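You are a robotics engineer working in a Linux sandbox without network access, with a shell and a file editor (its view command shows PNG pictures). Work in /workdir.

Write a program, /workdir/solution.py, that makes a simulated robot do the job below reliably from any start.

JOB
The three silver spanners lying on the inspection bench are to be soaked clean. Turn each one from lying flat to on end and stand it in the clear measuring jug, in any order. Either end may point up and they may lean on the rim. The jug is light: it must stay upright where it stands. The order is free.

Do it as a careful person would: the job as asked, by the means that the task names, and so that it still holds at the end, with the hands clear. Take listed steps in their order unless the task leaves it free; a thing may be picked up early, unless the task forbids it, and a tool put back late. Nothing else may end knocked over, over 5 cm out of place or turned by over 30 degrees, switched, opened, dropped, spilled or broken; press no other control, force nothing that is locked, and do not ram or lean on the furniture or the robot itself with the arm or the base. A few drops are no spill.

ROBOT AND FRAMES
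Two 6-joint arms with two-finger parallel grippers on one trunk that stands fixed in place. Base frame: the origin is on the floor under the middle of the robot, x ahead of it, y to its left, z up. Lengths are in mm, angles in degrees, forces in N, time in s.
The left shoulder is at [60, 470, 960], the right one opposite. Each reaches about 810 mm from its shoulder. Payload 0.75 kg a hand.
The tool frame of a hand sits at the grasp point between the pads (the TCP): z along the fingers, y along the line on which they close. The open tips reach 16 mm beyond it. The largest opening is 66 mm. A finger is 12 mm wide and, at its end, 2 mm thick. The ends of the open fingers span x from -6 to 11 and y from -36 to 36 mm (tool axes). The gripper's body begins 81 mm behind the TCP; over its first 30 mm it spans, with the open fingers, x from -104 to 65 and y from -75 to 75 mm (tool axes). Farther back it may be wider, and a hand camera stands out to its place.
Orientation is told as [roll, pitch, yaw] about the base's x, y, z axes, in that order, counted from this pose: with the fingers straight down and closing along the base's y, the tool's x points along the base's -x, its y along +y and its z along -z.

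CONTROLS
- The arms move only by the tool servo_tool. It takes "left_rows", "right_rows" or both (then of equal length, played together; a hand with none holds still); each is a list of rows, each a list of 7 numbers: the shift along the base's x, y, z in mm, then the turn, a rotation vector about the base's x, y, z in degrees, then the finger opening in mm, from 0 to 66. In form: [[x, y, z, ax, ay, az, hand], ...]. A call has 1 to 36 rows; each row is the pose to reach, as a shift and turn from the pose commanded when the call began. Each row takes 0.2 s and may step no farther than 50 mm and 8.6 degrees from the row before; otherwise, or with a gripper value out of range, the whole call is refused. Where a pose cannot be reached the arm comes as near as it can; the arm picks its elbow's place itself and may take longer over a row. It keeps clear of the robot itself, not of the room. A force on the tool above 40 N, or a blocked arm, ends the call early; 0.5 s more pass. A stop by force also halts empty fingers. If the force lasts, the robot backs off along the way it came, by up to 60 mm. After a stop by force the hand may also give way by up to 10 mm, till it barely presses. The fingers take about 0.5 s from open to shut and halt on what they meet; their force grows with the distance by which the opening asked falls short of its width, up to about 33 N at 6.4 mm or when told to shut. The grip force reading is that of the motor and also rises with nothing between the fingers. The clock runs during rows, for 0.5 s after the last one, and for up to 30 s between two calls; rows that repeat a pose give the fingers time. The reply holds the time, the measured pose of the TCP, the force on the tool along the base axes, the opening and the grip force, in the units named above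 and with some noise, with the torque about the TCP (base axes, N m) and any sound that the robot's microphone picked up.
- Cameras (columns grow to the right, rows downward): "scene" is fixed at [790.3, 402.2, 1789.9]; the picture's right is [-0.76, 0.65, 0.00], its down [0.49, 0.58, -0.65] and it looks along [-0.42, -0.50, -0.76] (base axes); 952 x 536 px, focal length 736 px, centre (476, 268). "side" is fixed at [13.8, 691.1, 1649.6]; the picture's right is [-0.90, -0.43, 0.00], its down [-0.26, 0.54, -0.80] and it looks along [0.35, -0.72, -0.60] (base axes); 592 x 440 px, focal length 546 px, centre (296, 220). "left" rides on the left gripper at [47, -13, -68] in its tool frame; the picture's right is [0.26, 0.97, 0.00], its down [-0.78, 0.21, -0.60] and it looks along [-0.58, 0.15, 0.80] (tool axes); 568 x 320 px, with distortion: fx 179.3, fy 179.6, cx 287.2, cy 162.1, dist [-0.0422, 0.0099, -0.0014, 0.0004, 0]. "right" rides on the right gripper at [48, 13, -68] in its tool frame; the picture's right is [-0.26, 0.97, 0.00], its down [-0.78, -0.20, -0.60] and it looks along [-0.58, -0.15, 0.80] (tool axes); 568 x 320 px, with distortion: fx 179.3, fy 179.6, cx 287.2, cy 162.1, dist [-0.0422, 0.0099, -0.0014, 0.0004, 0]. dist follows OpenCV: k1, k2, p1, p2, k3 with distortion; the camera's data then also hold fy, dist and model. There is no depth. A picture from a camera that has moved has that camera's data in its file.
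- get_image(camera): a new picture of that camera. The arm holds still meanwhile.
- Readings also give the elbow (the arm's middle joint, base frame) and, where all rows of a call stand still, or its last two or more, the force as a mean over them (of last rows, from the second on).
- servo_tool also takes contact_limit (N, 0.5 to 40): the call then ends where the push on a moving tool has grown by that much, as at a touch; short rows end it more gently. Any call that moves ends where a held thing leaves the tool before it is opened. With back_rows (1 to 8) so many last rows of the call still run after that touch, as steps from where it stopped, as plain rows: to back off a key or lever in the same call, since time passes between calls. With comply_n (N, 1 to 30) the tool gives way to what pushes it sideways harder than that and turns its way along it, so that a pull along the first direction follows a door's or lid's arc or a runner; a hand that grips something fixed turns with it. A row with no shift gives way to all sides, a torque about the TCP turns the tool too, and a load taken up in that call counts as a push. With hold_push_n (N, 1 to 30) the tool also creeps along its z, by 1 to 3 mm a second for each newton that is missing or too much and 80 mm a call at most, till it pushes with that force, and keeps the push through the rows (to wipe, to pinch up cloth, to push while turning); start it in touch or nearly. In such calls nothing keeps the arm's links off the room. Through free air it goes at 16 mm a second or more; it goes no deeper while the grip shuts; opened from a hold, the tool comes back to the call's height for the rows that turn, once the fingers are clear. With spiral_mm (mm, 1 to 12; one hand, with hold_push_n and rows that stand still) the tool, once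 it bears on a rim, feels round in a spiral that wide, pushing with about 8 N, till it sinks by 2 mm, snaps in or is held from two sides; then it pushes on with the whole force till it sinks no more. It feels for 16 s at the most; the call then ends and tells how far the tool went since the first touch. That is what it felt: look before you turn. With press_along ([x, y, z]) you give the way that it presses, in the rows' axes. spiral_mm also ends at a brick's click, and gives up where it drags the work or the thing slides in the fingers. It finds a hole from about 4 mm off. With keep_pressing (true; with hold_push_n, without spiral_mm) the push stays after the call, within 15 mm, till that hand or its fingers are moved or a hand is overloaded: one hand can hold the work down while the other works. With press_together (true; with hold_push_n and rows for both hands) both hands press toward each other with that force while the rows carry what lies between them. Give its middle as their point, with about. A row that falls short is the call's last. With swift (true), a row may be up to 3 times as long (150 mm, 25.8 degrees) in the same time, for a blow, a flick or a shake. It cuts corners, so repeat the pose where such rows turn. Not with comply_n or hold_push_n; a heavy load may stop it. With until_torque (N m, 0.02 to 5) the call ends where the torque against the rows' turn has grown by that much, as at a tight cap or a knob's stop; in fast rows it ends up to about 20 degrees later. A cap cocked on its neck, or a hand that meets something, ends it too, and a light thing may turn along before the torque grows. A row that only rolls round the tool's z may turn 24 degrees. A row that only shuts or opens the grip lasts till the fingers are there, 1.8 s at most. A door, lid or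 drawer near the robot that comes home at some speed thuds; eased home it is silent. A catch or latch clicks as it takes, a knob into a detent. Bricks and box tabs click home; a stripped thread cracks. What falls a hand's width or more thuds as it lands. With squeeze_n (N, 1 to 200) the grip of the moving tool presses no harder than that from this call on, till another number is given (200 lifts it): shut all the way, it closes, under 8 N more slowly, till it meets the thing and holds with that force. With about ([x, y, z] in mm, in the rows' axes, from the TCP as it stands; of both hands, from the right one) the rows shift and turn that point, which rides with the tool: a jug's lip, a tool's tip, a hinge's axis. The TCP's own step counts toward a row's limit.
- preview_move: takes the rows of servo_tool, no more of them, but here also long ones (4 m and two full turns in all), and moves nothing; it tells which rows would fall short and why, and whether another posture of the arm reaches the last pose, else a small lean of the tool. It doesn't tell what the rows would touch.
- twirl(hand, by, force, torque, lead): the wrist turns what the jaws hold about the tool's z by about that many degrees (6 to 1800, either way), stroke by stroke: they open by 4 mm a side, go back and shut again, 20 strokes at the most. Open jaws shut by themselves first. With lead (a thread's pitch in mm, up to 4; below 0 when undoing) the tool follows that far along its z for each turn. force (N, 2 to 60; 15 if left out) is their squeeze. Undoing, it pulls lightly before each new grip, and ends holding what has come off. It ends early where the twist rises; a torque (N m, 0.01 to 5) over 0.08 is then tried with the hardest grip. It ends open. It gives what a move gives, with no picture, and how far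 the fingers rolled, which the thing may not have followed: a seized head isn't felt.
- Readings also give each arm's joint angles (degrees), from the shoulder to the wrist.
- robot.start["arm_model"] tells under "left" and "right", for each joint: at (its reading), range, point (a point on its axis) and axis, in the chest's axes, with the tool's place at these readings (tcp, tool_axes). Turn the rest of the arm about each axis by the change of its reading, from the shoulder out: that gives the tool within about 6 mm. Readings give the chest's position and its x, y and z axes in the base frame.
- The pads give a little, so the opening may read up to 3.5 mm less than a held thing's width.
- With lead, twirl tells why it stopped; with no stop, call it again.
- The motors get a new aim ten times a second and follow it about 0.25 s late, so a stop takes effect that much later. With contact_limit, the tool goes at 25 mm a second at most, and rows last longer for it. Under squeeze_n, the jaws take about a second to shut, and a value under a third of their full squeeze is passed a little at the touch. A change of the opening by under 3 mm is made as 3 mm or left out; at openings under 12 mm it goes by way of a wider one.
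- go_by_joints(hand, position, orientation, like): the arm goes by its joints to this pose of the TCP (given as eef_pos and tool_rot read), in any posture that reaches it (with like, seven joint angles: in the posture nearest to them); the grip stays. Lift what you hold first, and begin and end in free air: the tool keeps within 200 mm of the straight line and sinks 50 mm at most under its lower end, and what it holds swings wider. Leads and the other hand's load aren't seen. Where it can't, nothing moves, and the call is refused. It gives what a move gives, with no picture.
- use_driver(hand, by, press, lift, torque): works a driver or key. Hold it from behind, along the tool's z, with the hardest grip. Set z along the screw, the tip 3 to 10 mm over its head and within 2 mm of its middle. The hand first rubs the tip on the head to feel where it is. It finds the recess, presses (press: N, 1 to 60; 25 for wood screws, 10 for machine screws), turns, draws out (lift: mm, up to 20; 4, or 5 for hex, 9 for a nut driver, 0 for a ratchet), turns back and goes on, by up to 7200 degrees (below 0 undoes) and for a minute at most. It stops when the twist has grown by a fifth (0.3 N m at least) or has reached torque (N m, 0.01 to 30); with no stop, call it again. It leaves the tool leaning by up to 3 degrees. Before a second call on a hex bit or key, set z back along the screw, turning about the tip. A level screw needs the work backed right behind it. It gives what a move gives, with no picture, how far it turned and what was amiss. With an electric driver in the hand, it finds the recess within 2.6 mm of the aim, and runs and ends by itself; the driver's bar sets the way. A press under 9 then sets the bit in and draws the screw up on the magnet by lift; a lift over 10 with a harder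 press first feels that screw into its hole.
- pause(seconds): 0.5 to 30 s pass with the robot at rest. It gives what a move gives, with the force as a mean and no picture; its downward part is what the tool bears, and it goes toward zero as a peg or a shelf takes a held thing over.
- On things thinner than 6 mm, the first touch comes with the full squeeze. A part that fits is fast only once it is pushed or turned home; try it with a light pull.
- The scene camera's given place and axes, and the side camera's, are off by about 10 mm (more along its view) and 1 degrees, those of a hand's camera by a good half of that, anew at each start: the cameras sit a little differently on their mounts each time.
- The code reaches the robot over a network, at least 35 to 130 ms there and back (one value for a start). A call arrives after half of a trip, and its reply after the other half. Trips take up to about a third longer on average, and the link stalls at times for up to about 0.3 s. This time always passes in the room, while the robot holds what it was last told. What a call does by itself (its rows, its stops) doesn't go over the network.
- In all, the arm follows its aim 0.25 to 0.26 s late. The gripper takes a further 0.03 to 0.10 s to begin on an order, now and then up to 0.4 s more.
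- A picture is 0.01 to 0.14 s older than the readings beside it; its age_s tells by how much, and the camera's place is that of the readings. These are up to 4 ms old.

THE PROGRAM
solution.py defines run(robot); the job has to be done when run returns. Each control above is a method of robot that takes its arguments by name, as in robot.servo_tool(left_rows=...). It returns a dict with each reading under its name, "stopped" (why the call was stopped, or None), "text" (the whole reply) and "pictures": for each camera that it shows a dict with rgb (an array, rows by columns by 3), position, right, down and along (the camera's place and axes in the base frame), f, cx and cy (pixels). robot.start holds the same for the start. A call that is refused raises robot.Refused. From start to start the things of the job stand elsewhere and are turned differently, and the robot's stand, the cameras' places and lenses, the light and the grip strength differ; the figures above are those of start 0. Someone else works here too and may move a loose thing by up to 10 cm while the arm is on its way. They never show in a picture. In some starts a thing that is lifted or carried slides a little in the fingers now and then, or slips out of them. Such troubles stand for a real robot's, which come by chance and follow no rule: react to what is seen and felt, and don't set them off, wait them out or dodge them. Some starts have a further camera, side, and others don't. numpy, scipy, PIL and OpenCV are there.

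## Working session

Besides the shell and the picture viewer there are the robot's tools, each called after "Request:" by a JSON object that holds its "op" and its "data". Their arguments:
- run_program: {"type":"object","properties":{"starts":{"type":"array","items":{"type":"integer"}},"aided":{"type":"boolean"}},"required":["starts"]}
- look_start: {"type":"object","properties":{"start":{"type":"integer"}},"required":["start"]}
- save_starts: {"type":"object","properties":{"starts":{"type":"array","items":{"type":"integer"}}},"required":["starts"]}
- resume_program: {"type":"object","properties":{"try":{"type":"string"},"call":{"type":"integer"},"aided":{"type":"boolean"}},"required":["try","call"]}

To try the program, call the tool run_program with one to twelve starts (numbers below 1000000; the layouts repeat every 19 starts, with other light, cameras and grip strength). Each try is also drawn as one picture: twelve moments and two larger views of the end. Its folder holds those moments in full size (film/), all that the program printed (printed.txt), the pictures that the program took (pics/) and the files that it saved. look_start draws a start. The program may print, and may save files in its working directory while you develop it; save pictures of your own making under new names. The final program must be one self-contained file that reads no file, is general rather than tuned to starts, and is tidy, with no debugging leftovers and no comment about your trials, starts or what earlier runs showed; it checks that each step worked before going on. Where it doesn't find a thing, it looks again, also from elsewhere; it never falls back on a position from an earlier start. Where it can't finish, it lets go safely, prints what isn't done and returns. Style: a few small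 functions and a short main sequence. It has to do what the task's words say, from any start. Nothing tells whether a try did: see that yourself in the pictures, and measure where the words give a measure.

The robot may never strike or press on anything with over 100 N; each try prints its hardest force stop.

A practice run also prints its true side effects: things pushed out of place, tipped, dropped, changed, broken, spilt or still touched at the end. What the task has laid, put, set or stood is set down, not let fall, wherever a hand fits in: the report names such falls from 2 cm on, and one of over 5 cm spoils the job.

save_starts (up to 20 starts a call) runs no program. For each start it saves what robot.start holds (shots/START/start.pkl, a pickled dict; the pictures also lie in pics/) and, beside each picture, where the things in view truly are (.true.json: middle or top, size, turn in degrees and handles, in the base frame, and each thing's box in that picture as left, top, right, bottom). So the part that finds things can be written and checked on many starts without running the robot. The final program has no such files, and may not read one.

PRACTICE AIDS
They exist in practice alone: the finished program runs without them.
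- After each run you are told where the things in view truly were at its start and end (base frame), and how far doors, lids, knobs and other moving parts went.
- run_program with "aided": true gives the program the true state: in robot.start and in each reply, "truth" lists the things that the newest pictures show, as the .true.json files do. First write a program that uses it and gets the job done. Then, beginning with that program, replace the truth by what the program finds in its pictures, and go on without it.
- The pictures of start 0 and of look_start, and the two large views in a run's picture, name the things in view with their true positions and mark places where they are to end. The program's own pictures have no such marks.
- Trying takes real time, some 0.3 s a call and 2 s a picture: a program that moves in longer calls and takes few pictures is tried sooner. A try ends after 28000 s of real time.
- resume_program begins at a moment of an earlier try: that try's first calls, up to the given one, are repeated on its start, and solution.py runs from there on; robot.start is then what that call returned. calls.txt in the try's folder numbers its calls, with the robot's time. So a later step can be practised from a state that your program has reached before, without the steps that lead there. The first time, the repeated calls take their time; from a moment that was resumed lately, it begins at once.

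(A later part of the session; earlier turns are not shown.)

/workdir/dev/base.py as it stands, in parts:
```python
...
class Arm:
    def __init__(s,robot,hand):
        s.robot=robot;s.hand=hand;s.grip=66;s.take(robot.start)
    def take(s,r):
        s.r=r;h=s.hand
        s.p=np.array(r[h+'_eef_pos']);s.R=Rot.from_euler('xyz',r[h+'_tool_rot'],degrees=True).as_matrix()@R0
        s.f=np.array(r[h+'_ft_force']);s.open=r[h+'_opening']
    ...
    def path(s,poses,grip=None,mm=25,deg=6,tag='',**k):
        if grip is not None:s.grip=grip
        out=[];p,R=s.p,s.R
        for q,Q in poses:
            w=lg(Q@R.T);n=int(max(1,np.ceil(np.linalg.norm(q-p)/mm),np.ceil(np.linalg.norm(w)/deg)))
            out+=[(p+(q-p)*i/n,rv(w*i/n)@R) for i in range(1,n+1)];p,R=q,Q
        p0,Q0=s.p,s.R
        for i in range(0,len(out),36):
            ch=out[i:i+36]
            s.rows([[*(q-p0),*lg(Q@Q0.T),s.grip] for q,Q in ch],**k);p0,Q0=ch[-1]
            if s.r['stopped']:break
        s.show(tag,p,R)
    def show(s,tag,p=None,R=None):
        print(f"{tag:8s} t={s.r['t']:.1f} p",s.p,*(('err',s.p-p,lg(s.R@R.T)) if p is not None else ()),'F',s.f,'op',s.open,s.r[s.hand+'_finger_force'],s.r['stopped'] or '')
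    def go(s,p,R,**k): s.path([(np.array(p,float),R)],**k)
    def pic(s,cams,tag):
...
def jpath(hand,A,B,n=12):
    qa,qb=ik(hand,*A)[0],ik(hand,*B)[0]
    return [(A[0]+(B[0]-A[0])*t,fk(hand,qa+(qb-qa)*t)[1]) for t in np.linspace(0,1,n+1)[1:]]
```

View /workdir/runs/004_start0/film.png

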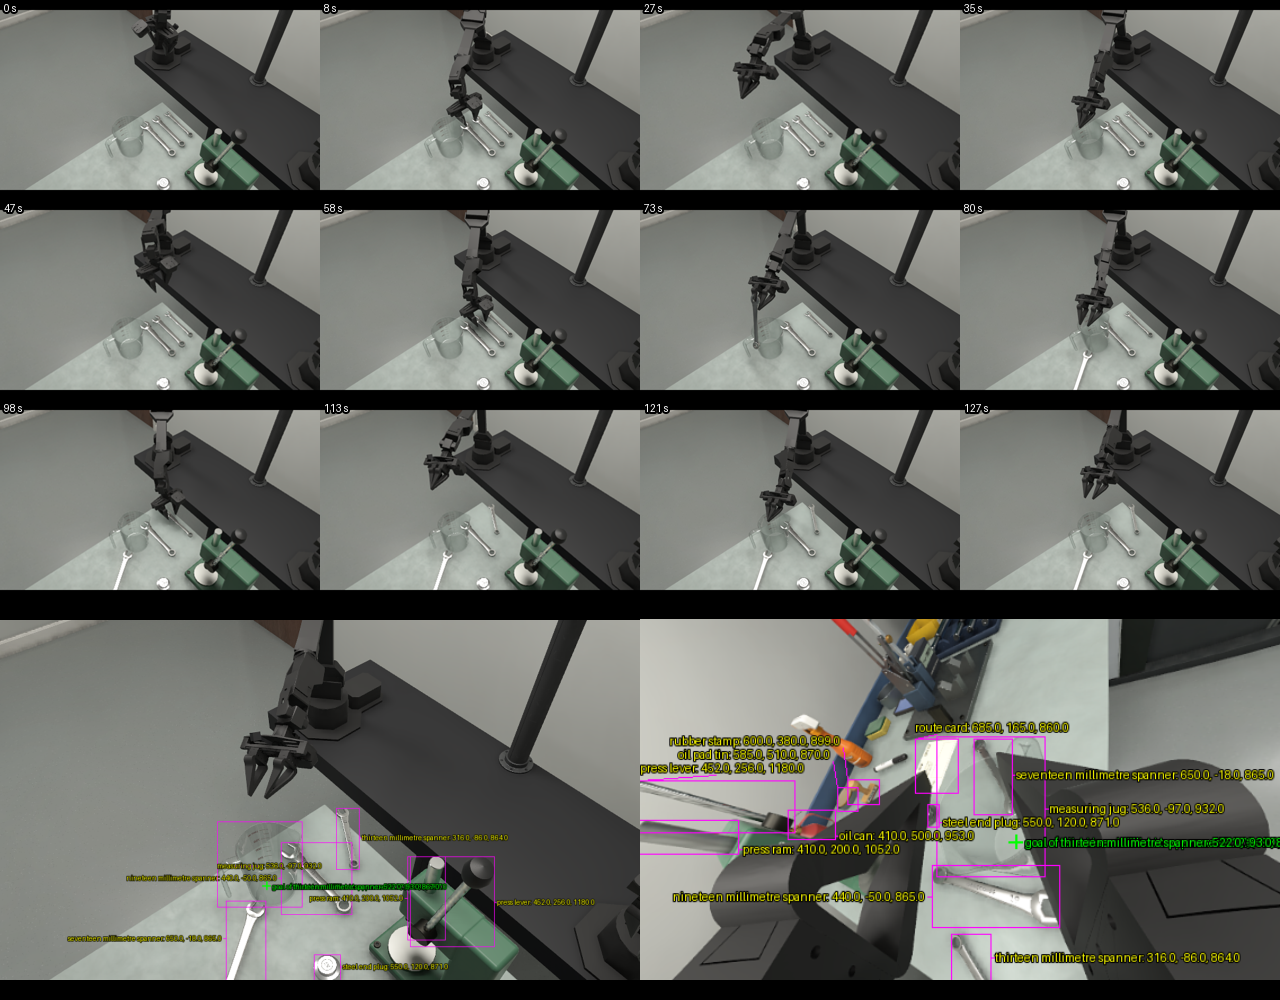

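```bash
cd /workdir; cat > dev/view.py <<'E'
import pickle,sys,numpy as np,cv2
def sheet(ims,cols,out,w=568,h=320):
    rows=-(-len(ims)//cols);W=np.zeros((rows*h,cols*w,3),np.uint8)
    for i,(im,t) in enumerate(ims):
        im=cv2.resize(np.ascontiguousarray(im),(w,h),interpolation=cv2.INTER_CUBIC) if im.shape[:2]!=(h,w) else im.copy()
        cv2.putText(im,t,(4,14),0,0.5,(255,255,0),1,cv2.LINE_AA);W[i//cols*h:i//cols*h+h,i%cols*w:i%cols*w+w]=im
    cv2.imwrite(out,W[...,::-1])
E
python3 - <<'E'
import pickle,sys,numpy as np
sys.path.insert(0,'dev');from view import *
np.set_printoptions(precision=1,suppress=True)
L=pickle.load(open('runs/004_start0/log.pkl','rb'))
ims=[];n=0
for i,e in enumerate(L):
    if e['tag']=='high':n+=1
    if e['cam']=='right' and n==2:
        t=e['truth'];t=t['things'] if isinstance(t,dict) else t
        S=[x for x in t if 'seventeen' in x['name']]
        if S:
            S=S[0];print(i,e['tag'],e['open'],e['p'],'ctr in tool',e['R'].T@(np.array(S['centre'])-e['p']),S['centre'],S['yaw'],S['tilt'],S['foot_top_z'])
        if e['tag'] in('high','pre','low','touch','shut','lift2','over','mid','in'):ims.append((e['pic']['rgb'],f"{i} {e['tag']}"))
sheet(ims,3,'/tmp/m0.png')
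E
grep -v '^  ' runs/004_start0/printed.txt | cut -c1-150 | sed -n '70,88p'
```

```text
28 high 44.2 [ 375.4 -106.5 1101. ] ctr in tool [ 33.5  -0.7 240.4] [380.0, -50.0, 865.0] -90.0 1 [858.0, 871.0]
29 pre 44.2 [ 379.5 -102.3  943.4] ctr in tool [-13.8  -0.2  93.2] [380.0, -50.0, 865.0] -90.0 1 [858.0, 871.0]
32 low 44.2 [ 381.7 -104.3  897.4] ctr in tool [-35.3   1.8  52.4] [380.0, -50.0, 865.0] -90.0 1 [858.0, 871.0]
33 touch 44.5 [ 382.3 -103.7  882.6] ctr in tool [-40.9   2.8  38.9] [380.0, -50.0, 865.0] -90.0 1 [858.0, 871.0]
35 shut 20.5 [ 379.5 -101.4  882.5] ctr in tool [-39.8   0.9  38.3] [379.0, -49.0, 865.0] -91.0 1 [858.0, 871.0]
36 lift 20.5 [ 374.4 -108.5  885.9] ctr in tool [-40.2  -1.3  37.4] [375.0, -57.0, 867.0] -91.0 2 [860.0, 874.0]
37 lift2 19.8 [ 388.1  -97.  1075.9] ctr in tool [-0.9 -3.8 67.5] [392.0, -68.0, 1015.0] -93.0 50 [934.0, 1097.0]
38 over 19.2 [ 573.1 -150.6 1184.7] ctr in tool [-22.4  -8.3  58.1] [604.0, -113.0, 1145.0] -129.0 117 [1052.0, 1238.0]
41 mid 19.2 [ 556.9 -134.2 1105.4] ctr in tool [-21.4 -11.3  58.2] [588.0, -95.0, 1067.0] -132.0 120 [976.0, 1158.0]
43 in 19.2 [ 551.3 -120.2 1028.5] ctr in tool [ -6.7 -14.8  64.7] [593.0, -76.0, 1001.0] -143.0 137 [929.0, 1073.0]
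45 set 19.2 [ 552.6 -118.4 1019.8] ctr in tool [ -6.8 -14.7  64.4] [594.0, -74.0, 993.0] -142.0 137 [921.0, 1065.0]
48 open 36.2 [ 552.5 -118.1 1021.9] ctr in tool [-97.9  -0.9 184.8] [649.0, -19.0, 865.0] -143.0 179 [858.0, 871.0]
50 out 36.2 [ 516.8 -141.  1045.4] ctr in tool [-93.9  -3.4 236.8] [649.0, -19.0, 865.0] -143.0 179 [858.0, 871.0]
51 out2 36.2 [ 517.  -141.7 1117.1] ctr in tool [-150.8   15.3  270.3] [649.0, -19.0, 865.0] -143.0 179 [858.0, 871.0]
out      t=83.9 p [ 517.  -141.7 1117.1] err [ 0.2 -0.7 -8.3] [-0.6  0.8 -0.2] F [  0.8   1.  -10.2] op 36.2 0.0 
high     t=89.5 p [ 317.1 -105.3 1096.6] err [-2.9 -3.6 23.5] [-3.5 -1.  -0.9] F [-10.2 -13.3  -9.7] op 44.2 0.0 
pre      t=91.6 p [317.3 -99.3 950. ] err [-2.7  2.4  6.9] [ 0.4 -0.3  0.3] F [1.2 2.9 6.8] op 44.2 0.1 
pre      t=92.3 p [ 319.7 -101.2  942.3] err [-0.3  0.5 -0.8] [ 0.2 -0.  -0.1] F [1.4 3.  6.9] op 44.2 0.1 
low      t=93.5 p [ 320.7 -102.1  899. ] err [ 0.7 -0.4  0.9] [-0.2  0.2  0.3] F [2.  2.2 6.3] op 44.2 0.1 
low      t=94.3 p [ 321.5 -102.3  897.1] err [ 1.5 -0.6 -1. ] [-0.1 -0.1 -0. ] F [3.  2.3 6.7] op 44.2 0.1 
step     t=95.6 p [ 321.  -102.9  893.1] F [2.  2.  6.3] op 44.2 0.1 
step     t=96.7 p [ 321.3 -102.9  888.5] F [1.6 0.2 6.1] op 44.2 0.0 
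step     t=97.9 p [ 321.4 -102.3  884.7] F [1.3 0.8 6.6] op 44.2 0.2 
step     t=99.0 p [ 321.5 -102.5  882.2] F [ 2.8  1.3 11.9] op 44.2 0.1 
step     t=100.2 p [ 321.8 -102.4  882.2] F [ 0.8 -2.7 17.4] op 44.8 1.1 
back     t=101.3 p [ 321.8 -102.5  882.2] F [ 3.5 -1.9 14.8] op 44.5 1.1 
shut     t=102.7 p [319.6 -99.9 882.4] F [-0.1  0.5 11.8] op 16.6 32.1 
lift     t=104.3 p [ 316.9 -108.2  888.5] err [ -3.1  -6.5 -24.6] [-2.5  1.8  0.1] F [ -1.2   0.  -11.3] op 16.3 33.0 
lift2    t=106.6 p [ 323.1  -99.8 1014.5] err [  3.1   1.9 -58.6] [-0.6  0.5 -0. ] F [-4.  -5.  -4.9] op 0.0 26.3 stopped in row 6 (right hand): the h
(array([  33.7,   17.5,   89.4,   -4.1,   24.1, -153.7]), np.float64(490.5929780026278))
over     t=112.1 p [ 539.6 -154.4 1173.4] err [-2.2  1.5 -2.4] [-0.9  2.3  1.1] F [-14.9  -9.3  -7.5] op 0.0 25.7 
over     t=112.8 p [ 546.4 -155.9 1181. ] err [4.6 0.  5.2] [-0.  -0.9  0.1] F [4.3 1.2 7.7] op 0.0 25.9 
[33.4, 6.8, 0.0, 81.9, -3.8, 24.0, -154.6]
```

View /tmp/m0.png

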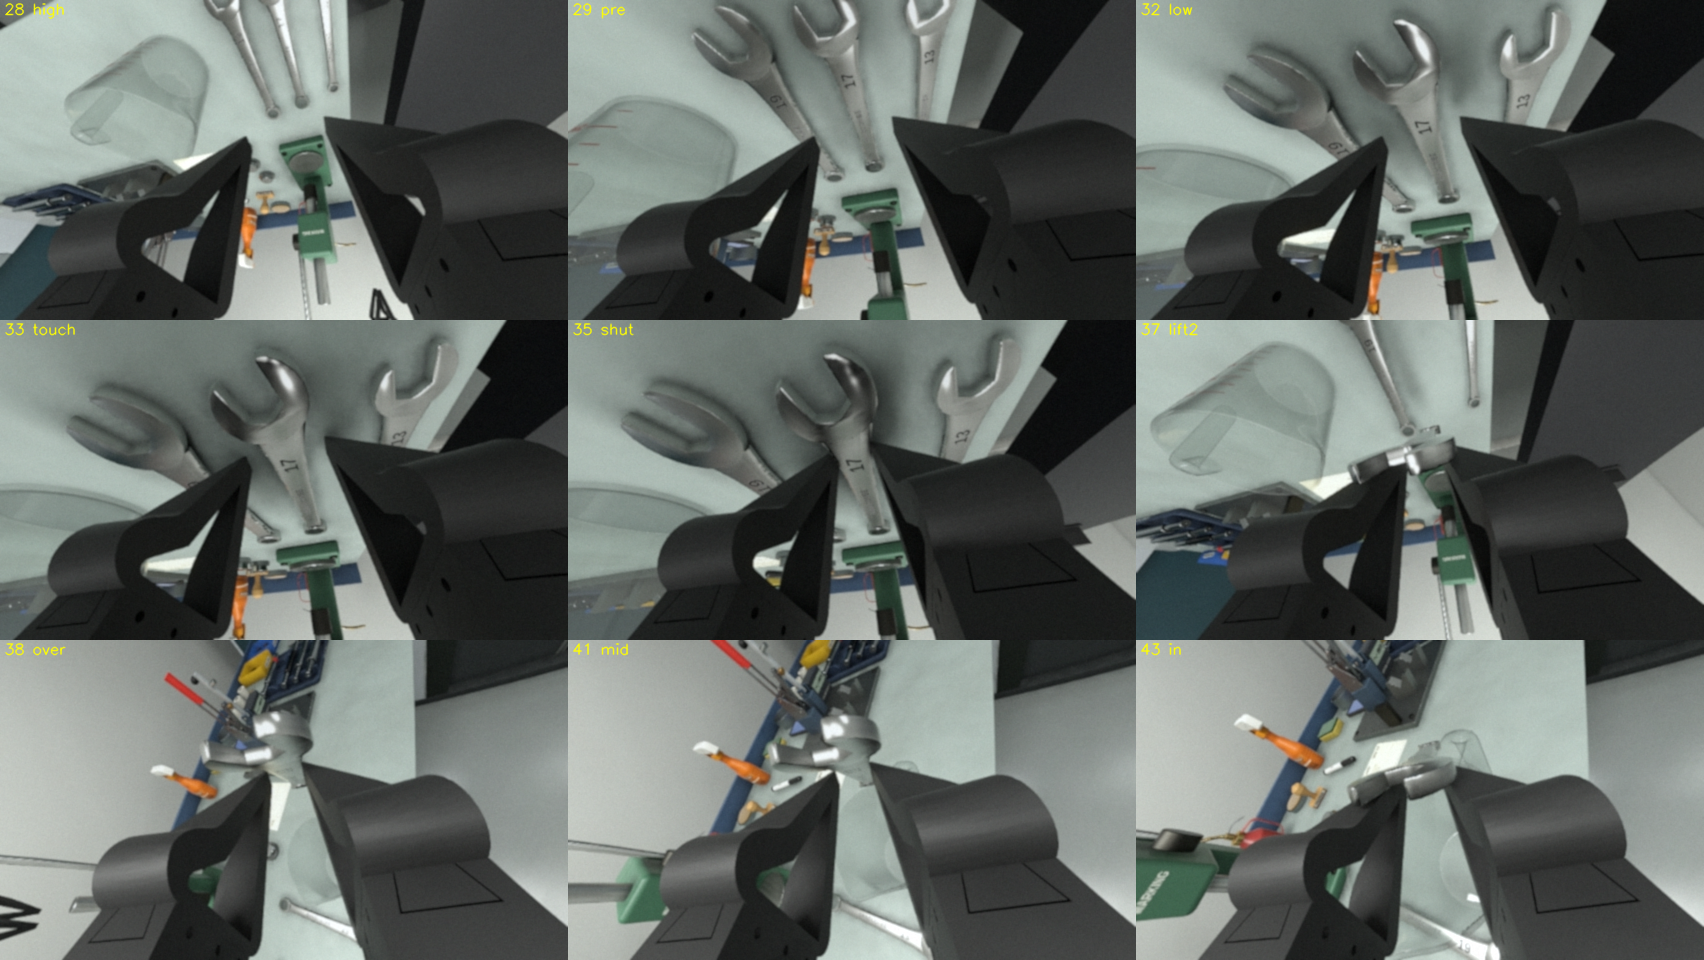

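```bash
cd /workdir; grep stopped runs/004_start0/printed.txt | cut -c110-420 | tail -2; grep -o "dict_keys.*" runs/004_start0/printed.txt | cut -c300-
python3 - <<'E'
s=open('dev/base.py').read()
s=s.replace("s.grip=66;s.take(robot.start)","s.grip=66;s.take(robot.start);s.aim=(s.p,s.R)")
s=s.replace("out=[];p,R=s.p,s.R","out=[];p,R=s.aim").replace("p0,Q0=s.p,s.R","p0,Q0=s.aim")
s=s.replace("        s.show(tag,p,R)\n","""        s.aim=(s.p,s.R) if s.r['stopped'] else (p,R)
        if tag or s.r['stopped']:s.show(tag,p,R)
    def settle(s,n=1,tag=''):
        for i in range(n):
            A=s.aim;s.aim=(s.p,s.R);s.path([A],tag=tag)
    def jaws(s,g,**k):
        s.grip=g;s.rows([[0,0,0,0,0,0,g]]*2,**k)
    def truth(s):
        t=s.r['truth'];t=t['things'] if isinstance(t,dict) else t
        return {x['name'].split()[0]:x for x in t}
    def touch(s):
        for i in range(12):
            z=s.p[2];s.go(s.aim[0]-Z*5,s.aim[1])
            if z-s.p[2]<2 and i>0:break
        s.show('touch')
""")
open('dev/base.py','w').write(s)
E
cat > dev/e2.py <<'E'
def run(robot):
    H='right'
    a=Arm(robot,H)
    T=a.pic(['scene'],'start')
    def rep(tag):
        T.update(a.pic(['right'],tag));S=T[name]
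        print('   ',tag,'op',a.open,'ctr',a.R.T@(np.array(S['centre'])-a.p),S['centre'],'yaw',S['yaw'],'tilt',S['tilt'],'|',a.truth().get(name,{}).get('centre'))
    for name,al,off,arc in(('seventeen',0,0,0),('seventeen',0,30,0),('seventeen',0,-30,0),('seventeen',25,25,0),('seventeen',25,-25,0),('thirteen',0,40,0),('thirteen',25,-40,0),('seventeen',0,-55,1),('seventeen',30,-55,1),('thirteen',30,-50,1),('nineteen',20,-60,1)):
        print('==',name,al,off,arc);al=np.radians(al)
        S=T[name];L=S['size'][0];y=np.radians(S['yaw']);u=np.array([np.cos(y),np.sin(y),0]);c=np.array(S['handles'][0])
        g=c+u*off
        z=-u*np.sin(al)-Z*np.cos(al);x=u*np.cos(al)-Z*np.sin(al);R=np.c_[x,np.cross(z,x),z]
        p=g-z*11-x*2.5
        a.path(jpath(H,a.aim,(p+Z*60,R)),grip=40);a.go(p+Z*22,R);a.settle(2);a.touch()
        a.go(a.aim[0]+Z*3,R);a.jaws(0);rep('shut');p=a.aim[0]
        if not arc:
            a.go(p+Z*55,R,mm=6);rep('lift');a.take(robot.pause(seconds=8));rep('wait')
            a.go(p+Z*8,R,mm=6)
        else:
            r=L/2+abs(off)
            P=[(p+Z*15+r*(u*(1-np.cos(t))+Z*np.sin(t)),R) for t in np.radians(np.arange(0,81,10))]
            a.path(P[:5],mm=8);rep('40');a.path(P[5:],mm=8);rep('80')
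            a.go(P[-1][0]+Z*30,R,mm=8);rep('hang');a.take(robot.pause(seconds=8));rep('wait')
            a.path([(q-Z*12,R) for q,_ in P[::-1]],mm=8)
        a.jaws(40);a.go(p+Z*70,R);rep('left')
E
cat dev/base.py dev/e2.py > solution.py
```

```text
ed in row 2 (right hand): the force on the tool passed its limit at 40 N (the readings are from after the stop); the commanded pose is now the measured one
26.3 stopped in row 6 (right hand): the held thing left the tool; the commanded pose is now the measured one
', 'right_elbow', "right joints allow a turn about the tool's z of", 'chest position', 'chest axes', 'truth', 'pictures']) []
```

Request:
{"op": "run_program", "data": {"starts": [0], "aided": true}}

```text
start 0: the program ran to its end; ended at 339 s after 236 calls; force stops 3, the hardest at 40 N; side effects: none; picture: runs/005_start0/film.png
truly, at the start (base frame, mm): nineteen millimetre spanner middle [440.0, -50.0, 865.0], turned -90.0 degrees; measuring jug middle [565.0, -90.0, 932.0], turned 0.0 degrees; seventeen millimetre spanner middle [380.0, -50.0, 865.0], turned -90.0 degrees; thirteen millimetre spanner middle [320.0, -50.0, 864.0], turned -90.0 degrees; press lever middle [452.0, 256.0, 1180.0], turned to -0.0 degrees (shut 0.0, open 100.0); oil can middle [410.0, 500.0, 953.0], turned -15.0 degrees; press ram middle [410.0, 200.0, 1052.0], slid to -0.0 (shut 0.0, open 60.0); oil pad tin middle [585.0, 510.0, 870.0], turned -90.0 degrees; rubber stamp middle [600.0, 380.0, 899.0], turned -10.0 degrees; steel end plug middle [545.0, 265.0, 871.0], turned 50.0 degrees
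truly, at the end (base frame, mm): nineteen millimetre spanner middle [428.0, -32.0, 865.0], turned -92.0 degrees; measuring jug middle [565.0, -90.0, 932.0], turned 0.0 degrees; seventeen millimetre spanner middle [377.0, -63.0, 865.0], turned -91.0 degrees; thirteen millimetre spanner middle [307.0, -59.0, 864.0], turned -90.0 degrees; steel end plug middle [550.0, 120.0, 871.0], turned -90.0 degrees; steel end plug middle [560.0, 190.0, 871.0], turned -20.0 degrees; press ram middle [410.0, 200.0, 1052.0], slid to -0.0 (shut 0.0, open 60.0); steel end plug middle [545.0, 265.0, 871.0], turned 50.0 degrees; press lever middle [452.0, 256.0, 1180.0], turned to -0.0 degrees (shut 0.0, open 100.0); route card middle [685.0, 165.0, 860.0], turned -4.0 degrees; oil can middle [410.0, 500.0, 953.0], turned -15.0 degrees; rubber stamp middle [600.0, 380.0, 899.0], turned -10.0 degrees; marker pen middle [700.0, 340.0, 869.0], turned -75.0 degrees; oil pad tin middle [585.0, 510.0, 870.0], turned -90.0 degrees
truly, parts that move: press lever turns from 0 (shut) to 100 (open) degrees: -0 at the start, -0 to -0 on the way, -0 at the end; press ram slides from 0 (shut) to 60 (open) mm: -0 at the start, -0 to -0 on the way, -0 at the end
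25.5] [377.0, -63.0, 865.0] yaw -91.0 tilt 1 | [377.0, -63.0, 865.0]
== thirteen 30 -50 1
touch    t=282.4 p [317.4  -4.8 883.1] F [ 3.4  1.5 12.9] op 40.0 0.8 
    shut op 11.8 ctr [49.8  4.6 -7.8] [310.0, -51.0, 864.0] yaw -90.0 tilt 1 | [310.0, -51.0, 864.0]
         t=286.9 p [312.5 -14.8 912.7] err [ -5.5  23.7 -70.5] [-2.   1.1 -0.1] F [1.5 0.3 0. ] op 0.0 26.0 stopped in row 8 (right hand): the held thing left the tool; the commanded pose is now the measured one
    40 op 0.0 ctr [61.9  4.5 22.3] [307.0, -59.0, 864.0] yaw -90.0 tilt 1 | [307.0, -59.0, 864.0]
    80 op 0.0 ctr [ 32.3  12.3 168.3] [307.0, -59.0, 864.0] yaw -90.0 tilt 1 | [307.0, -59.0, 864.0]
    hang op 0.0 ctr [ 42.3   7.1 190.6] [307.0, -59.0, 864.0] yaw -90.0 tilt 1 | [307.0, -59.0, 864.0]
    wait op 0.0 ctr [ 44.8   8.8 194. ] [307.0, -59.0, 864.0] yaw -90.0 tilt 1 | [307.0, -59.0, 864.0]
    left op 40.0 ctr [77.2  9.7 35.6] [307.0, -59.0, 864.0] yaw -90.0 tilt 1 | [307.0, -59.0, 864.0]
== nineteen 20 -60 1
touch    t=320.3 p [434.7  60.1 882.7] F [16.9 19.1 10.8] op 40.3 1.3 
    shut op 17.9 ctr [53.9  2.9 -1.7] [432.0, 9.0, 865.0] yaw -92.0 tilt 1 | [432.0, 9.0, 865.0]
    40 op 17.9 ctr [55.2  3.  -1.2] [430.0, 6.0, 889.0] yaw -92.0 tilt 1 | [430.0, 6.0, 889.0]
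         t=325.8 p [431.5  37.6 909.1] err [ -12.5  108.8 -152.5] [-0.6  1.3  0.2] F [-22.6 -26.9  -5.1] op 17.9 32.9 stopped in row 6 (right hand): the force on the tool passed its limit at 40 N (the readings are from after the stop); the commanded pose is now the measured one
    80 op 17.9 ctr [55.4  2.1  5. ] [429.0, -13.0, 886.0] yaw -92.0 tilt 6 | [429.0, -13.0, 886.0]
         t=327.4 p [433.6  27.  908.5] err [ -10.4   98.2 -183.1] [-2.1  2.5  0. ] F [-23.5 -27.4  -6.8] op 17.9 32.8 stopped in row 5 (right hand): the force on the tool passed its limit at 40 N (the readings are from after the stop); the commanded pose is now the measured one
    hang op 17.9 ctr [55.2  1.7  4.9] [431.0, -24.0, 887.0] yaw -92.0 tilt 5 | [431.0, -24.0, 887.0]
    wait op 17.9 ctr [55.4  1.6  4.4] [430.0, -23.0, 884.0] yaw -92.0 tilt 5 | [430.0, -23.0, 884.0]
         t=337.3 p [431.1  19.9 896.4] err [-12.9 -47.7  12.2] [-3.5  3.5  0.1] F [-23.3 -25.8  -4.8] op 17.9 33.0 stopped in row 4 (right hand): the force on the tool passed its limit at 40 N (the readings are from after the stop); the commanded pose is now the measured one
    left op 40.0 ctr [81.5  5.6 29.3] [428.0, -32.0, 865.0] yaw -92.0 tilt 1 | [428.0, -32.0, 865.0]
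```

```bash
cd /workdir; sed 's/|.*//' runs/005_start0/printed.txt | grep -v left | cut -c1-120 | head -50; sed -n 1,8p runs/005_start0/calls.txt | cut -c1-200
```

```text
== seventeen 0 0 0
touch    t=11.7 p [379.4 -47.8 878.2] F [ 9.2 10.7 16.2] op 40.3 0.7 
    shut op 17.0 ctr [ 3.  -2.7 12.8] [380.0, -50.0, 865.0] yaw -90.0 tilt 1 
    lift op 17.0 ctr [ 2.7 -3.  12.9] [378.0, -53.0, 893.0] yaw -91.0 tilt 2 
    wait op 17.0 ctr [ 2.9 -3.  12.8] [379.0, -52.0, 897.0] yaw -91.0 tilt 1 
== seventeen 0 30 0
touch    t=39.7 p [381.3 -79.  878.1] F [5.1 7.5 7.1] op 40.0 0.1 
    shut op 18.2 ctr [-26.8  -2.6  13.7] [384.0, -52.0, 865.0] yaw -89.0 tilt 1 
    lift op 18.2 ctr [-26.8  -3.9  14.1] [382.0, -56.0, 896.0] yaw -91.0 tilt 2 
    wait op 18.2 ctr [-26.5  -3.7  15.3] [383.0, -55.0, 900.0] yaw -91.0 tilt 2 
== seventeen 0 -30 0
touch    t=67.5 p [386. -19. 878.] F [11.1 13.8 19. ] op 40.6 0.6 
    shut op 16.3 ctr [33.9 -0.9 12.4] [384.0, -52.0, 865.0] yaw -90.0 tilt 1 
    lift op 16.3 ctr [34.  -1.3 13. ] [384.0, -53.0, 904.0] yaw -91.0 tilt 1 
    wait op 16.3 ctr [34.2 -1.7 12.7] [385.0, -53.0, 905.0] yaw -91.0 tilt 0 
== seventeen 25 25 0
touch    t=93.7 p [385.4 -85.6 882.8] F [ 7.   3.2 16.7] op 40.6 1.3 
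    shut op 18.2 ctr [-18.6   0.9  28.1] [383.0, -56.0, 865.0] yaw -92.0 tilt 1 
    lift op 17.9 ctr [-18.6   0.1  28.2] [380.0, -61.0, 889.0] yaw -92.0 tilt 2 
    wait op 17.9 ctr [-18.5  -0.1  28.1] [382.0, -60.0, 894.0] yaw -92.0 tilt 1 
== seventeen 25 -25 0
touch    t=120.6 p [384.1 -32.7 882.8] F [ 8.2  2.8 18.5] op 40.6 2.1 
    shut op 16.3 ctr [30.5  1.9  5. ] [379.0, -57.0, 865.0] yaw -89.0 tilt 1 
    lift op 16.3 ctr [31.   0.6  6.1] [377.0, -62.0, 885.0] yaw -90.0 tilt 2 
    wait op 16.3 ctr [31.2  1.5  5.9] [378.0, -61.0, 890.0] yaw -90.0 tilt 1 
== thirteen 0 40 0
touch    t=147.7 p [319.7 -88.3 878.2] F [ 4.7  5.3 16.3] op 40.6 1.0 
    shut op 14.7 ctr [-37.9  -3.6  13.5] [322.0, -50.0, 864.0] yaw -89.0 tilt 1 
    lift op 14.4 ctr [-37.6  -4.2  13.2] [320.0, -55.0, 893.0] yaw -90.0 tilt 2 
    wait op 14.4 ctr [-37.4  -4.   13.4] [321.0, -54.0, 897.0] yaw -90.0 tilt 2 
== thirteen 25 -40 0
touch    t=174.0 p [321.2 -13.2 882.4] F [ 4.   2.7 14.5] op 40.0 1.3 
    shut op 11.8 ctr [42.5  2.1  0.2] [317.0, -51.0, 864.0] yaw -89.0 tilt 1 
    lift op 11.8 ctr [43.3  1.5  1.1] [316.0, -56.0, 890.0] yaw -90.0 tilt 2 
    wait op 11.8 ctr [43.   1.7  0.6] [317.0, -55.0, 895.0] yaw -90.0 tilt 1 
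== seventeen 0 -55 1
touch    t=202.6 p [379.7  -0.6 878.5] F [14.6 21.8 10.4] op 40.0 0.5 
    shut op 15.7 ctr [57.7 -0.8 13.2] [380.0, -58.0, 865.0] yaw -91.0 tilt 1 
    40 op 0.0 ctr [56.2 -1.2 40. ] [379.0, -59.0, 865.0] yaw -91.0 tilt 1 
    80 op 0.0 ctr [-67.3   1.2 173.1] [379.0, -59.0, 865.0] yaw -91.0 tilt 1 
    hang op 0.0 ctr [-67.5   1.5 210. ] [379.0, -59.0, 865.0] yaw -91.0 tilt 1 
    wait op 0.0 ctr [-66.6   2.7 212.7] [379.0, -59.0, 865.0] yaw -91.0 tilt 1 
== seventeen 30 -55 1
touch    t=242.7 p [379.6  -8.3 883.1] F [ 4.9  1.8 15.7] op 40.6 2.2 
    shut op 15.7 ctr [ 53.7   3.4 -10.6] [375.0, -59.0, 865.0] yaw -90.0 tilt 1 
    40 op 15.7 ctr [56.1  2.  -8.3] [375.0, -97.0, 951.0] yaw -92.0 tilt 1 
    80 op 15.7 ctr [56.3  1.2 -8.6] [378.0, -188.0, 1013.0] yaw -92.0 tilt 1 
    hang op 15.7 ctr [56.5  0.8 -8.6] [377.0, -189.0, 1037.0] yaw -92.0 tilt 2 
    wait op 15.7 ctr [56.2  1.2 -8.6] [377.0, -189.0, 1041.0] yaw -92.0 tilt 1 
== thirteen 30 -50 1
1 0.1 s get_image
2 5.4 s servo_tool
3 6.4 s servo_tool
4 7.2 s servo_tool
5 7.9 s servo_tool
6 8.7 s servo_tool
7 9.4 s servo_tool
8 10.2 s servo_tool
```

View /workdir/runs/005_start0/film.png

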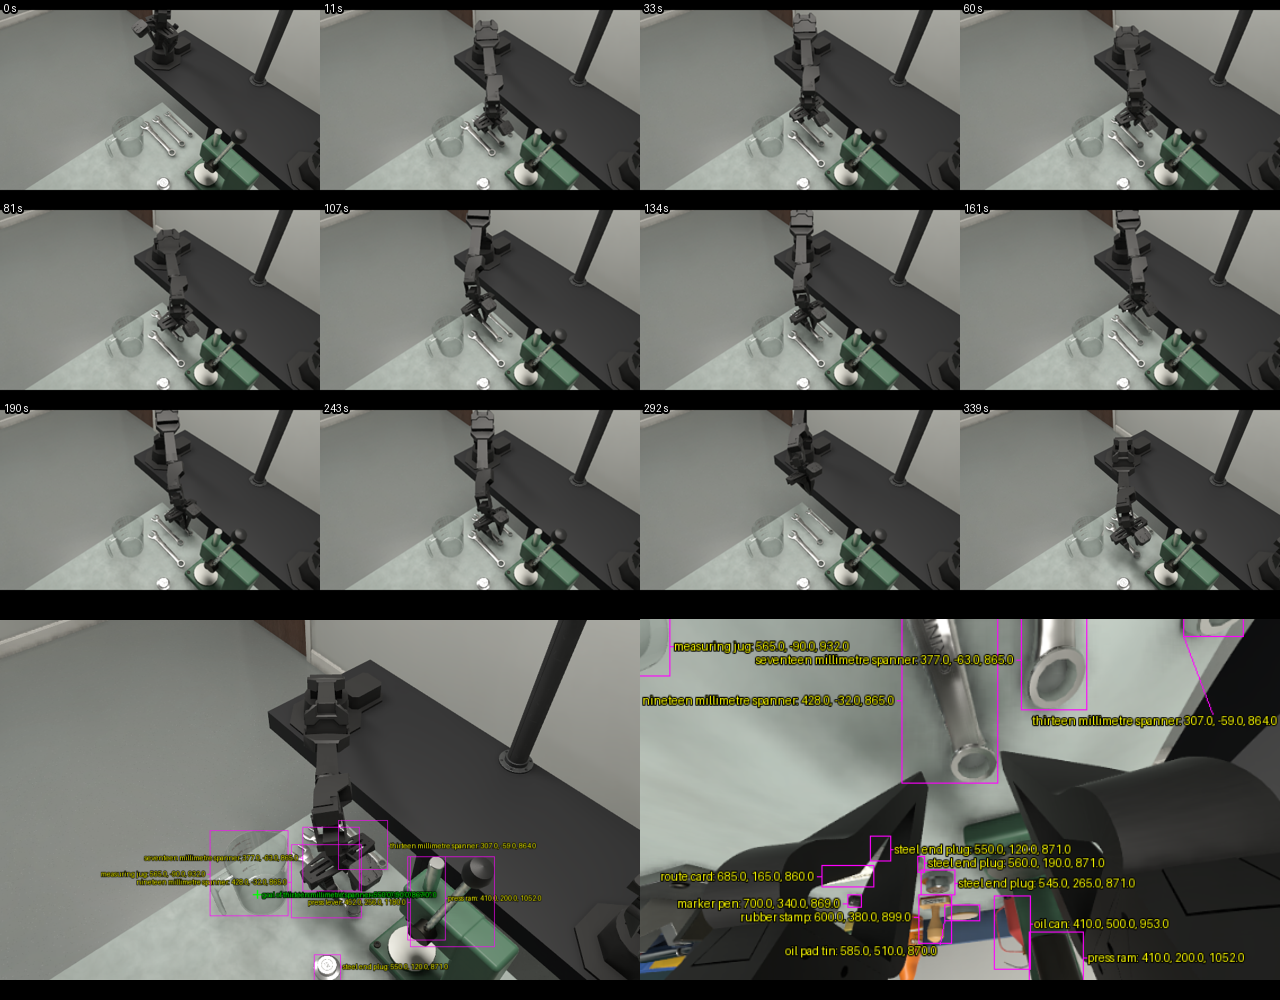

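```bash
cd /workdir; cat > dev/e3.py <<'E'
def run(robot):
    H='right'
    a=Arm(robot,H)
    T=a.pic(['side','scene'],'start')
    home={k:np.array(T[k]['centre']) for k in('seventeen','thirteen')}
    a.show=lambda *x:None
    for name,al,off in [(n,al,off) for n in('seventeen','thirteen') for al in(0,25) for off in(-50,-30,0,20,35)]:
        line=f'{name[:5]} al{al} off{off}';al=np.radians(al)
        T.update(a.truth())
        S=T[name];L=S['size'][0];y=np.radians(S['yaw']);u=np.array([np.cos(y),np.sin(y),0]);c=np.array(S['handles'][0])
        if c[2]<850 or np.linalg.norm(c-home[name])>60:print('gone');continue
        g=c+u*off
        z=-u*np.sin(al)-Z*np.cos(al);x=u*np.cos(al)-Z*np.sin(al);R=np.c_[x,np.cross(z,x),z]
        p=g-z*11-x*2.5
        a.path(jpath(H,a.aim,(p+Z*50,R),4)+[(p+Z*22,R)],grip=40);a.settle(1);a.go(p-Z*6,R,mm=5);zt=a.p[2]
        a.jaws(0);p=a.aim[0]
        def rep():
            S=a.truth().get(name)
            return f" | op {a.open} {a.R.T@(np.array(S['centre'])-a.p)} t{S['tilt']} z{a.p[2]:.0f}"+(' STOP' if a.r['stopped'] else '') if S else ' | ?'
        line+=rep()
        a.go(p+Z*100,R,mm=8);line+=rep()
        if a.open>3:
            a.go(p+Z*14+(home[name]-c)*[1,1,0],R,mm=10);line+=f' | {a.open}'
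        a.jaws(40);a.go(a.aim[0]+Z*40,R);print(line)
E
cat dev/base.py dev/e3.py > solution.py
```

```text
(no output)
```

Request:
{"op": "run_program", "data": {"starts": [0,9,3], "aided": true}}

```text
start 0: the program ran to its end; ended at 256 s after 158 calls; force stops 5, the hardest at 40 N; side effects: none; picture: runs/006_start0/film.png
truly, at the start (base frame, mm): nineteen millimetre spanner middle [440.0, -50.0, 865.0], turned -90.0 degrees; measuring jug middle [565.0, -90.0, 932.0], turned 0.0 degrees; seventeen millimetre spanner middle [380.0, -50.0, 865.0], turned -90.0 degrees; thirteen millimetre spanner middle [320.0, -50.0, 864.0], turned -90.0 degrees; press lever middle [452.0, 256.0, 1180.0], turned to -0.0 degrees (shut 0.0, open 100.0); oil can middle [410.0, 500.0, 953.0], turned -15.0 degrees; press ram middle [410.0, 200.0, 1052.0], slid to -0.0 (shut 0.0, open 60.0); oil pad tin middle [585.0, 510.0, 870.0], turned -90.0 degrees; rubber stamp middle [600.0, 380.0, 899.0], turned -10.0 degrees; steel end plug middle [545.0, 265.0, 871.0], turned 50.0 degrees
truly, at the end (base frame, mm): nineteen millimetre spanner middle [440.0, -50.0, 865.0], turned -90.0 degrees; measuring jug middle [565.0, -90.0, 932.0], turned 0.0 degrees; seventeen millimetre spanner middle [382.0, -52.0, 865.0], turned -82.0 degrees; thirteen millimetre spanner middle [318.0, -45.0, 864.0], turned -83.0 degrees; press lever middle [452.0, 256.0, 1180.0], turned to -0.0 degrees (shut 0.0, open 100.0); oil can middle [410.0, 500.0, 953.0], turned -15.0 degrees; steel end plug middle [550.0, 120.0, 871.0], turned -90.0 degrees; press ram middle [410.0, 200.0, 1052.0], slid to -0.0 (shut 0.0, open 60.0); steel end plug middle [560.0, 190.0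, 871.0], turned -20.0 degrees; steel end plug middle [545.0, 265.0, 871.0], turned 50.0 degrees; oil pad tin middle [585.0, 510.0, 870.0], turned -90.0 degrees; rubber stamp middle [600.0, 380.0, 899.0], turned -10.0 degrees; route card middle [685.0, 165.0, 860.0], turned -4.0 degrees
truly, parts that move: press lever turns from 0 (shut) to 100 (open) degrees: -0 at the start, -0 to -0 on the way, -0 at the end; press ram slides from 0 (shut) to 60 (open) mm: -0 at the start, -0 to -0 on the way, -0 at the end
seven al0 off-50 | op 16.0 [52.8 -0.6 12.1] t1 z878 | op 16.0 [52.7  2.4 13.4] t0 z963 | 16.0
seven al0 off-30 | op 16.3 [31.9 -1.1 12.4] t1 z878 | op 16.3 [31.4 -1.2 12.9] t1 z972 | 16.3
seven al0 off0 | op 17.0 [ 1.7 -2.9 14.4] t1 z879 | op 17.0 [ 2.4 -3.3 15.3] t1 z959 | 17.0
seven al0 off20 | op 0.0 [-16.2   2.4  21.7] t1 z886 | op 0.0 [-18.8   0.4  93.7] t1 z959
seven al0 off35 | op 18.6 [-32.   -3.6  16.9] t1 z881 | op 0.0 [-27.4  -9.5  30.1] t1 z896 STOP
seven al25 off-50 | op 16.0 [51.6  2.2 -6.4] t1 z882 | op 0.0 [69.5  7.1 51.8] t1 z940 STOP
seven al25 off-30 | op 26.2 [33.8  1.5  3.9] t1 z883 STOP | op 16.3 [34.5  0.4  4.9] t1 z962 | 16.3
seven al25 off0 | op 17.0 [ 6.   2.4 17.5] t1 z883 | op 0.0 [23.3 -0.4 52.4] t1 z922 STOP
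seven al25 off20 | op 17.9 [-13.1   1.3  26.6] t1 z883 | op 17.6 [-9.2 -0.6 28.1] t3 z944 | 17.6
seven al25 off35 | op 18.6 [-26.5   1.2  33.7] t1 z883 | op 18.6 [-25.6  -1.   33. ] t2 z946 | 18.6
thirt al0 off-50 | op 11.8 [53.1 -0.8 12.7] t1 z878 | op 11.8 [53.8 -0.7 12.7] t2 z949 | 11.8
thirt al0 off-30 | op 12.2 [33.1 -1.5 13.1] t1 z878 | op 12.2 [33.7 -1.4 13.8] t1 z953 | 12.2
thirt al0 off0 | op 12.5 [ 2.9 -2.4 15.9] t1 z880 | op 12.5 [ 3.5 -3.2 16. ] t1 z953 | 12.5
thirt al0 off20 | op 13.4 [-17.9  -3.4  14. ] t1 z878 | op 13.4 [-18.1  -4.2  14.2] t2 z952 | 13.4
thirt al0 off35 | op 13.8 [-32.9  -3.2  14. ] t1 z878 | op 13.8 [-31.4  -4.5  13.6] t1 z950 | 13.8
thirt al25 off-50 | op 12.2 [51.9  2.5 -5.2] t1 z883 | op 12.2 [52.3  1.9 -3.7] t2 z939 | 12.2
thirt al25 off-30 | op 13.4 [34.3  2.6  4. ] t1 z883 STOP | op 12.2 [34.7  0.1  4.3] t1 z964 | 12.2
thirt al25 off0 | op 12.5 [ 6.3  2.8 17.5] t1 z882 | op 12.5 [ 7.  -0.2 17.9] t1 z947 | 12.5
thirt al25 off20 | op 29.8 [-11.6   5.2  26.6] t1 z883 STOP | op 13.1 [-10.7  -0.2  27.4] t1 z966 | 13.1
thirt al25 off35 | op 30.7 [-26.8   3.5  34.7] t1 z883 STOP | op 13.8 [-25.6  -1.4  34.3] t1 z966 | 13.8

start 9: the program ran to its end; ended at 268 s after 161 calls; force stops 0; side effects: none; picture: runs/006_start9/film.png
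truly, at the start (base frame, mm): nineteen millimetre spanner middle [390.0, -50.0, 865.0], turned -90.0 degrees; measuring jug middle [515.0, -90.0, 932.0], turned 0.0 degrees; seventeen millimetre spanner middle [330.0, -50.0, 865.0], turned -90.0 degrees; thirteen millimetre spanner middle [270.0, -50.0, 864.0], turned -90.0 degrees; press lever middle [402.0, 256.0, 1180.0], turned to -0.0 degrees (shut 0.0, open 100.0); oil can middle [360.0, 500.0, 953.0], turned -15.0 degrees; press ram middle [360.0, 200.0, 1052.0], slid to -0.0 (shut 0.0, open 60.0); oil pad tin middle [535.0, 510.0, 870.0], turned -90.0 degrees; rubber stamp middle [550.0, 380.0, 899.0], turned -10.0 degrees; degreaser spray bottle trigger middle [680.0, 551.0, 1040.0], turned to -0.0 degrees (shut 0.0, open 20.0); steel end plug middle [495.0, 265.0, 871.0], turned 50.0 degrees
truly, at the end (base frame, mm): nineteen millimetre spanner middle [390.0, -50.0, 865.0], turned -90.0 degrees; measuring jug middle [515.0, -90.0, 932.0], turned 0.0 degrees; seventeen millimetre spanner middle [336.0, -52.0, 865.0], turned -102.0 degrees; thirteen millimetre spanner middle [277.0, -51.0, 864.0], turned -110.0 degrees; press lever middle [402.0, 256.0, 1180.0], turned to -0.0 degrees (shut 0.0, open 100.0); oil can middle [360.0, 500.0, 953.0], turned -15.0 degrees; press ram middle [360.0, 200.0, 1052.0], slid to -0.0 (shut 0.0, open 60.0); steel end plug middle [500.0, 120.0, 871.0], turned -90.0 degrees; steel end plug middle [510.0, 190.0, 871.0], turned -20.0 degrees; oil pad tin middle [535.0, 510.0, 870.0], turned -90.0 degrees; rubber stamp middle [550.0, 380.0, 899.0], turned -10.0 degrees; degreaser spray bottle trigger middle [680.0, 551.0, 1040.0], turned to -0.0 degrees (shut 0.0,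 open 20.0); steel end plug middle [495.0, 265.0, 871.0], turned 50.0 degrees
truly, parts that move: press lever turns from 0 (shut) to 100 (open) degrees: -0 at the start, -0 to -0 on the way, -0 at the end; press ram slides from 0 (shut) to 60 (open) mm: -0 at the start, -0 to -0 on the way, -0 at the end; degreaser spray bottle trigger turns from 0 (shut) to 20 (open) degrees: -0 at the start, -0 to -0 on the way, -0 at the end
seven al0 off-50 | op 16.0 [51.7  1.   8.5] t1 z874 | op 16.0 [53.2  1.   9.5] t2 z951 | 16.0
seven al0 off-30 | op 16.6 [33.1  0.7  8.9] t1 z874 | op 16.6 [33.6 -0.1  9.1] t1 z954 | 16.6
seven al0 off0 | op 0.0 [ 2.2  1.3 15.9] t1 z881 | op 0.0 [ 0.3 -0.7 90.2] t1 z955
seven al0 off20 | op 18.2 [-17.2  -1.   12.9] t1 z878 | op 18.0 [-17.2  -0.6  13.3] t2 z951 | 18.0
seven al0 off35 | op 19.1 [-32.8  -0.8  13.1] t1 z878 | op 18.9 [-30.7  -0.8  23.8] t15 z953 | 18.9
seven al25 off-50 | op 16.0 [ 46.1  -0.8 -10.5] t1 z876 | op 16.0 [46.8 -0.2 -8.4] t3 z939 | 16.0
seven al25 off-30 | op 16.4 [30.7 -1.7 -2.1] t1 z876 | op 16.4 [31.7 -0.8 -1.3] t2 z946 | 16.4
seven al25 off0 | op 16.9 [ 3.2 -2.8 11.3] t1 z876 | op 16.9 [ 4.1 -2.4 11.1] t2 z948 | 16.9
seven al25 off20 | op 18.0 [-16.2  -3.3  20.8] t2 z876 | op 17.8 [-16.2  -3.   19.3] t4 z946 | 17.8
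seven al25 off35 | op 19.1 [-30.2  -3.7  27.6] t1 z877 | op 18.9 [-30.5  -2.4  25.1] t2 z945 | 18.9
thirt al0 off-50 | op 11.9 [51.6  2.3  9.1] t1 z874 | op 11.9 [52.   1.6  9.6] t3 z941 | 11.9
thirt al0 off-30 | op 12.2 [32.4  0.1 10. ] t1 z874 | op 12.2 [32.4  0.7  9.8] t2 z954 | 12.2
thirt al0 off0 | op 12.8 [ 2.3 -0.7 12.9] t1 z877 | op 12.8 [ 3.4  0.3 13.2] t2 z953 | 12.8
thirt al0 off20 | op 13.5 [-18.6  -1.2  10.5] t1 z874 | op 13.5 [-17.5  -0.5  10.6] t2 z951 | 13.5
thirt al0 off35 | op 14.2 [-31.9  -1.5  10.6] t1 z874 | op 14.0 [-31.4  -1.5   9.4] t2 z952 | 14.0
thirt al25 off-50 | op 11.9 [48.8 -0.8 -9.8] t1 z877 | op 11.9 [50.4 -0.1 -8.8] t2 z943 | 11.9
thirt al25 off-30 | op 12.1 [30.2 -2.  -0.2] t1 z877 | op 12.1 [31.5 -1.2 -0. ] t2 z946 | 12.1
thirt al25 off0 | op 12.8 [ 2.9 -3.2 13.3] t1 z877 | op 12.6 [ 3.6 -2.9 12.6] t2 z947 | 12.6
thirt al25 off20 | op 13.3 [-14.2  -4.8  22.3] t4 z878 | op 13.3 [-14.7  -3.9  20. ] t5 z946 | 13.3
thirt al25 off35 | op 14.4 [-28.8  -4.6  29.8] t1 z878 | op 14.2 [-29.4  -3.6  27.1] t2 z948 | 14.0

start 3: the program ran to its end; ended at 262 s after 159 calls; force stops 9, the hardest at 59 N; side effects: none; picture: runs/006_start3/film.png
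truly, at the start (base frame, mm): nineteen millimetre spanner middle [417.0, -205.0, 865.0], turned -135.0 degrees; measuring jug middle [477.0, -321.0, 932.0], turned -45.0 degrees; seventeen millimetre spanner middle [375.0, -163.0, 865.0], turned -135.0 degrees; thirteen millimetre spanner middle [332.0, -120.0, 864.0], turned -135.0 degrees; press ram middle [573.0, -7.0, 1052.0], slid to -0.0 (shut 0.0, open 60.0)
truly, at the end (base frame, mm): nineteen millimetre spanner middle [430.0, -222.0, 865.0], turned -148.0 degrees; measuring jug middle [477.0, -321.0, 932.0], turned -45.0 degrees; seventeen millimetre spanner middle [389.0, -181.0, 865.0], turned -156.0 degrees; thirteen millimetre spanner middle [346.0, -140.0, 864.0], turned -164.0 degrees; steel end plug middle [615.0, -163.0, 871.0], turned -135.0 degrees; press ram middle [573.0, -7.0, 1052.0], slid to -0.0 (shut 0.0, open 60.0); steel end plug middle [672.0, -120.0, 871.0], turned -65.0 degrees; steel end plug middle [714.0, -56.0, 871.0], turned 5.0 degrees; route card middle [743.0, -226.0, 860.0], turned -49.0 degrees
truly, parts that move: press ram slides from 0 (shut) to 60 (open) mm: -0 at the start, -0 to -0 on the way, -0 at the end; press lever turns from 0 (shut) to 100 (open) degrees: -0 at the start, -0 to -0 on the way, -0 at the end
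seven al0 off-50 | op 16.3 [53.6 -1.9 10.1] t1 z875 | op 16.3 [53.3 -1.4 11.3] t2 z943 | 16.3
seven al0 off-30 | op 16.7 [33.3 -2.8 10.2] t1 z876 | op 16.7 [33.1 -1.7 11.2] t2 z951 | 16.7
seven al0 off0 | op 17.3 [ 1.6 -3.6 10.7] t1 z876 | op 17.3 [ 2.9 -3.2 15.1] t2 z954 | 17.3
seven al0 off20 | op 18.0 [-18.   -5.1  11.1] t1 z876 | op 18.0 [-18.1  -2.9  11.2] t2 z952 | 18.0
seven al0 off35 | op 19.0 [-33.2  -4.7  11.2] t1 z876 | op 0.0 [-31.4  -4.6  35.3] t1 z901 STOP
seven al25 off-50 | op 27.9 [ 49.5 -10.4  -6.4] t1 z881 STOP | op 16.3 [51.3 -4.4 -5.8] t1 z965 | 16.3
seven al25 off-30 | op 16.7 [31.7 -8.1  2.1] t1 z881 | op 16.7 [33.3 -5.5  3.3] t1 z946 | 16.7
seven al25 off0 | op 30.9 [  5.5 -14.2  15.7] t1 z882 STOP | op 17.0 [ 5.6 -6.8 16. ] t1 z967 | 17.0
seven al25 off20 | op 18.0 [-13.4 -11.5  25.2] t1 z882 | op 18.0 [-11.   -8.   27.2] t5 z966 | 18.0
seven al25 off35 | op 33.0 [-29.4 -16.4  33.1] t1 z882 STOP | op 19.0 [-24.5  -9.   38.5] t10 z969 | 19.0
thirt al0 off-50 | op 11.9 [53.1 -2.2 11. ] t1 z876 | op 11.9 [53.3 -2.  11.8] t3 z942 | 11.9
thirt al0 off-30 | op 12.2 [33.6 -3.  11.3] t1 z876 | op 12.2 [33.7 -3.4 11.9] t1 z951 | 12.2
thirt al0 off0 | op 12.9 [ 4.  -4.7 11.6] t1 z876 | op 12.9 [ 5.  -2.8 13.9] t2 z950 | 12.9
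thirt al0 off20 | op 13.6 [-17.4  -5.5  11.9] t1 z876 | op 13.6 [-17.4  -3.6  11.6] t1 z952 | 13.6
thirt al0 off35 | op 14.6 [-32.9  -6.9  12.3] t1 z876 | op 0.0 [-33.4  -6.6  42.4] t1 z908 STOP
thirt al25 off-50 | op 20.7 [ 51.2 -10.4  -5.8] t1 z882 STOP | op 0.0 [63.8 11.8 84.4] t1 z967 STOP
thirt al25 off-30 | op 26.5 [ 33.8 -11.4   3.2] t1 z881 STOP | op 12.2 [33.9 -6.2  3.9] t1 z965 | 12.2
thirt al25 off0 | op 34.3 [  5.3 -17.1  17.6] t1 z882 STOP | op 12.9 [ 7.  -8.1 17.7] t1 z968 | 12.9
thirt al25 off20 | op 38.8 [-13.6 -16.5  26.1] t1 z882 STOP | op 13.6 [-12.2  -9.8  26.7] t1 z968 | 13.6
thirt al25 off35 | op 39.8 [-27.8 -20.2  33.7] t1 z882 STOP | op 14.3 [-25.9 -11.4  33.8] t1 z969 | 14.3
```

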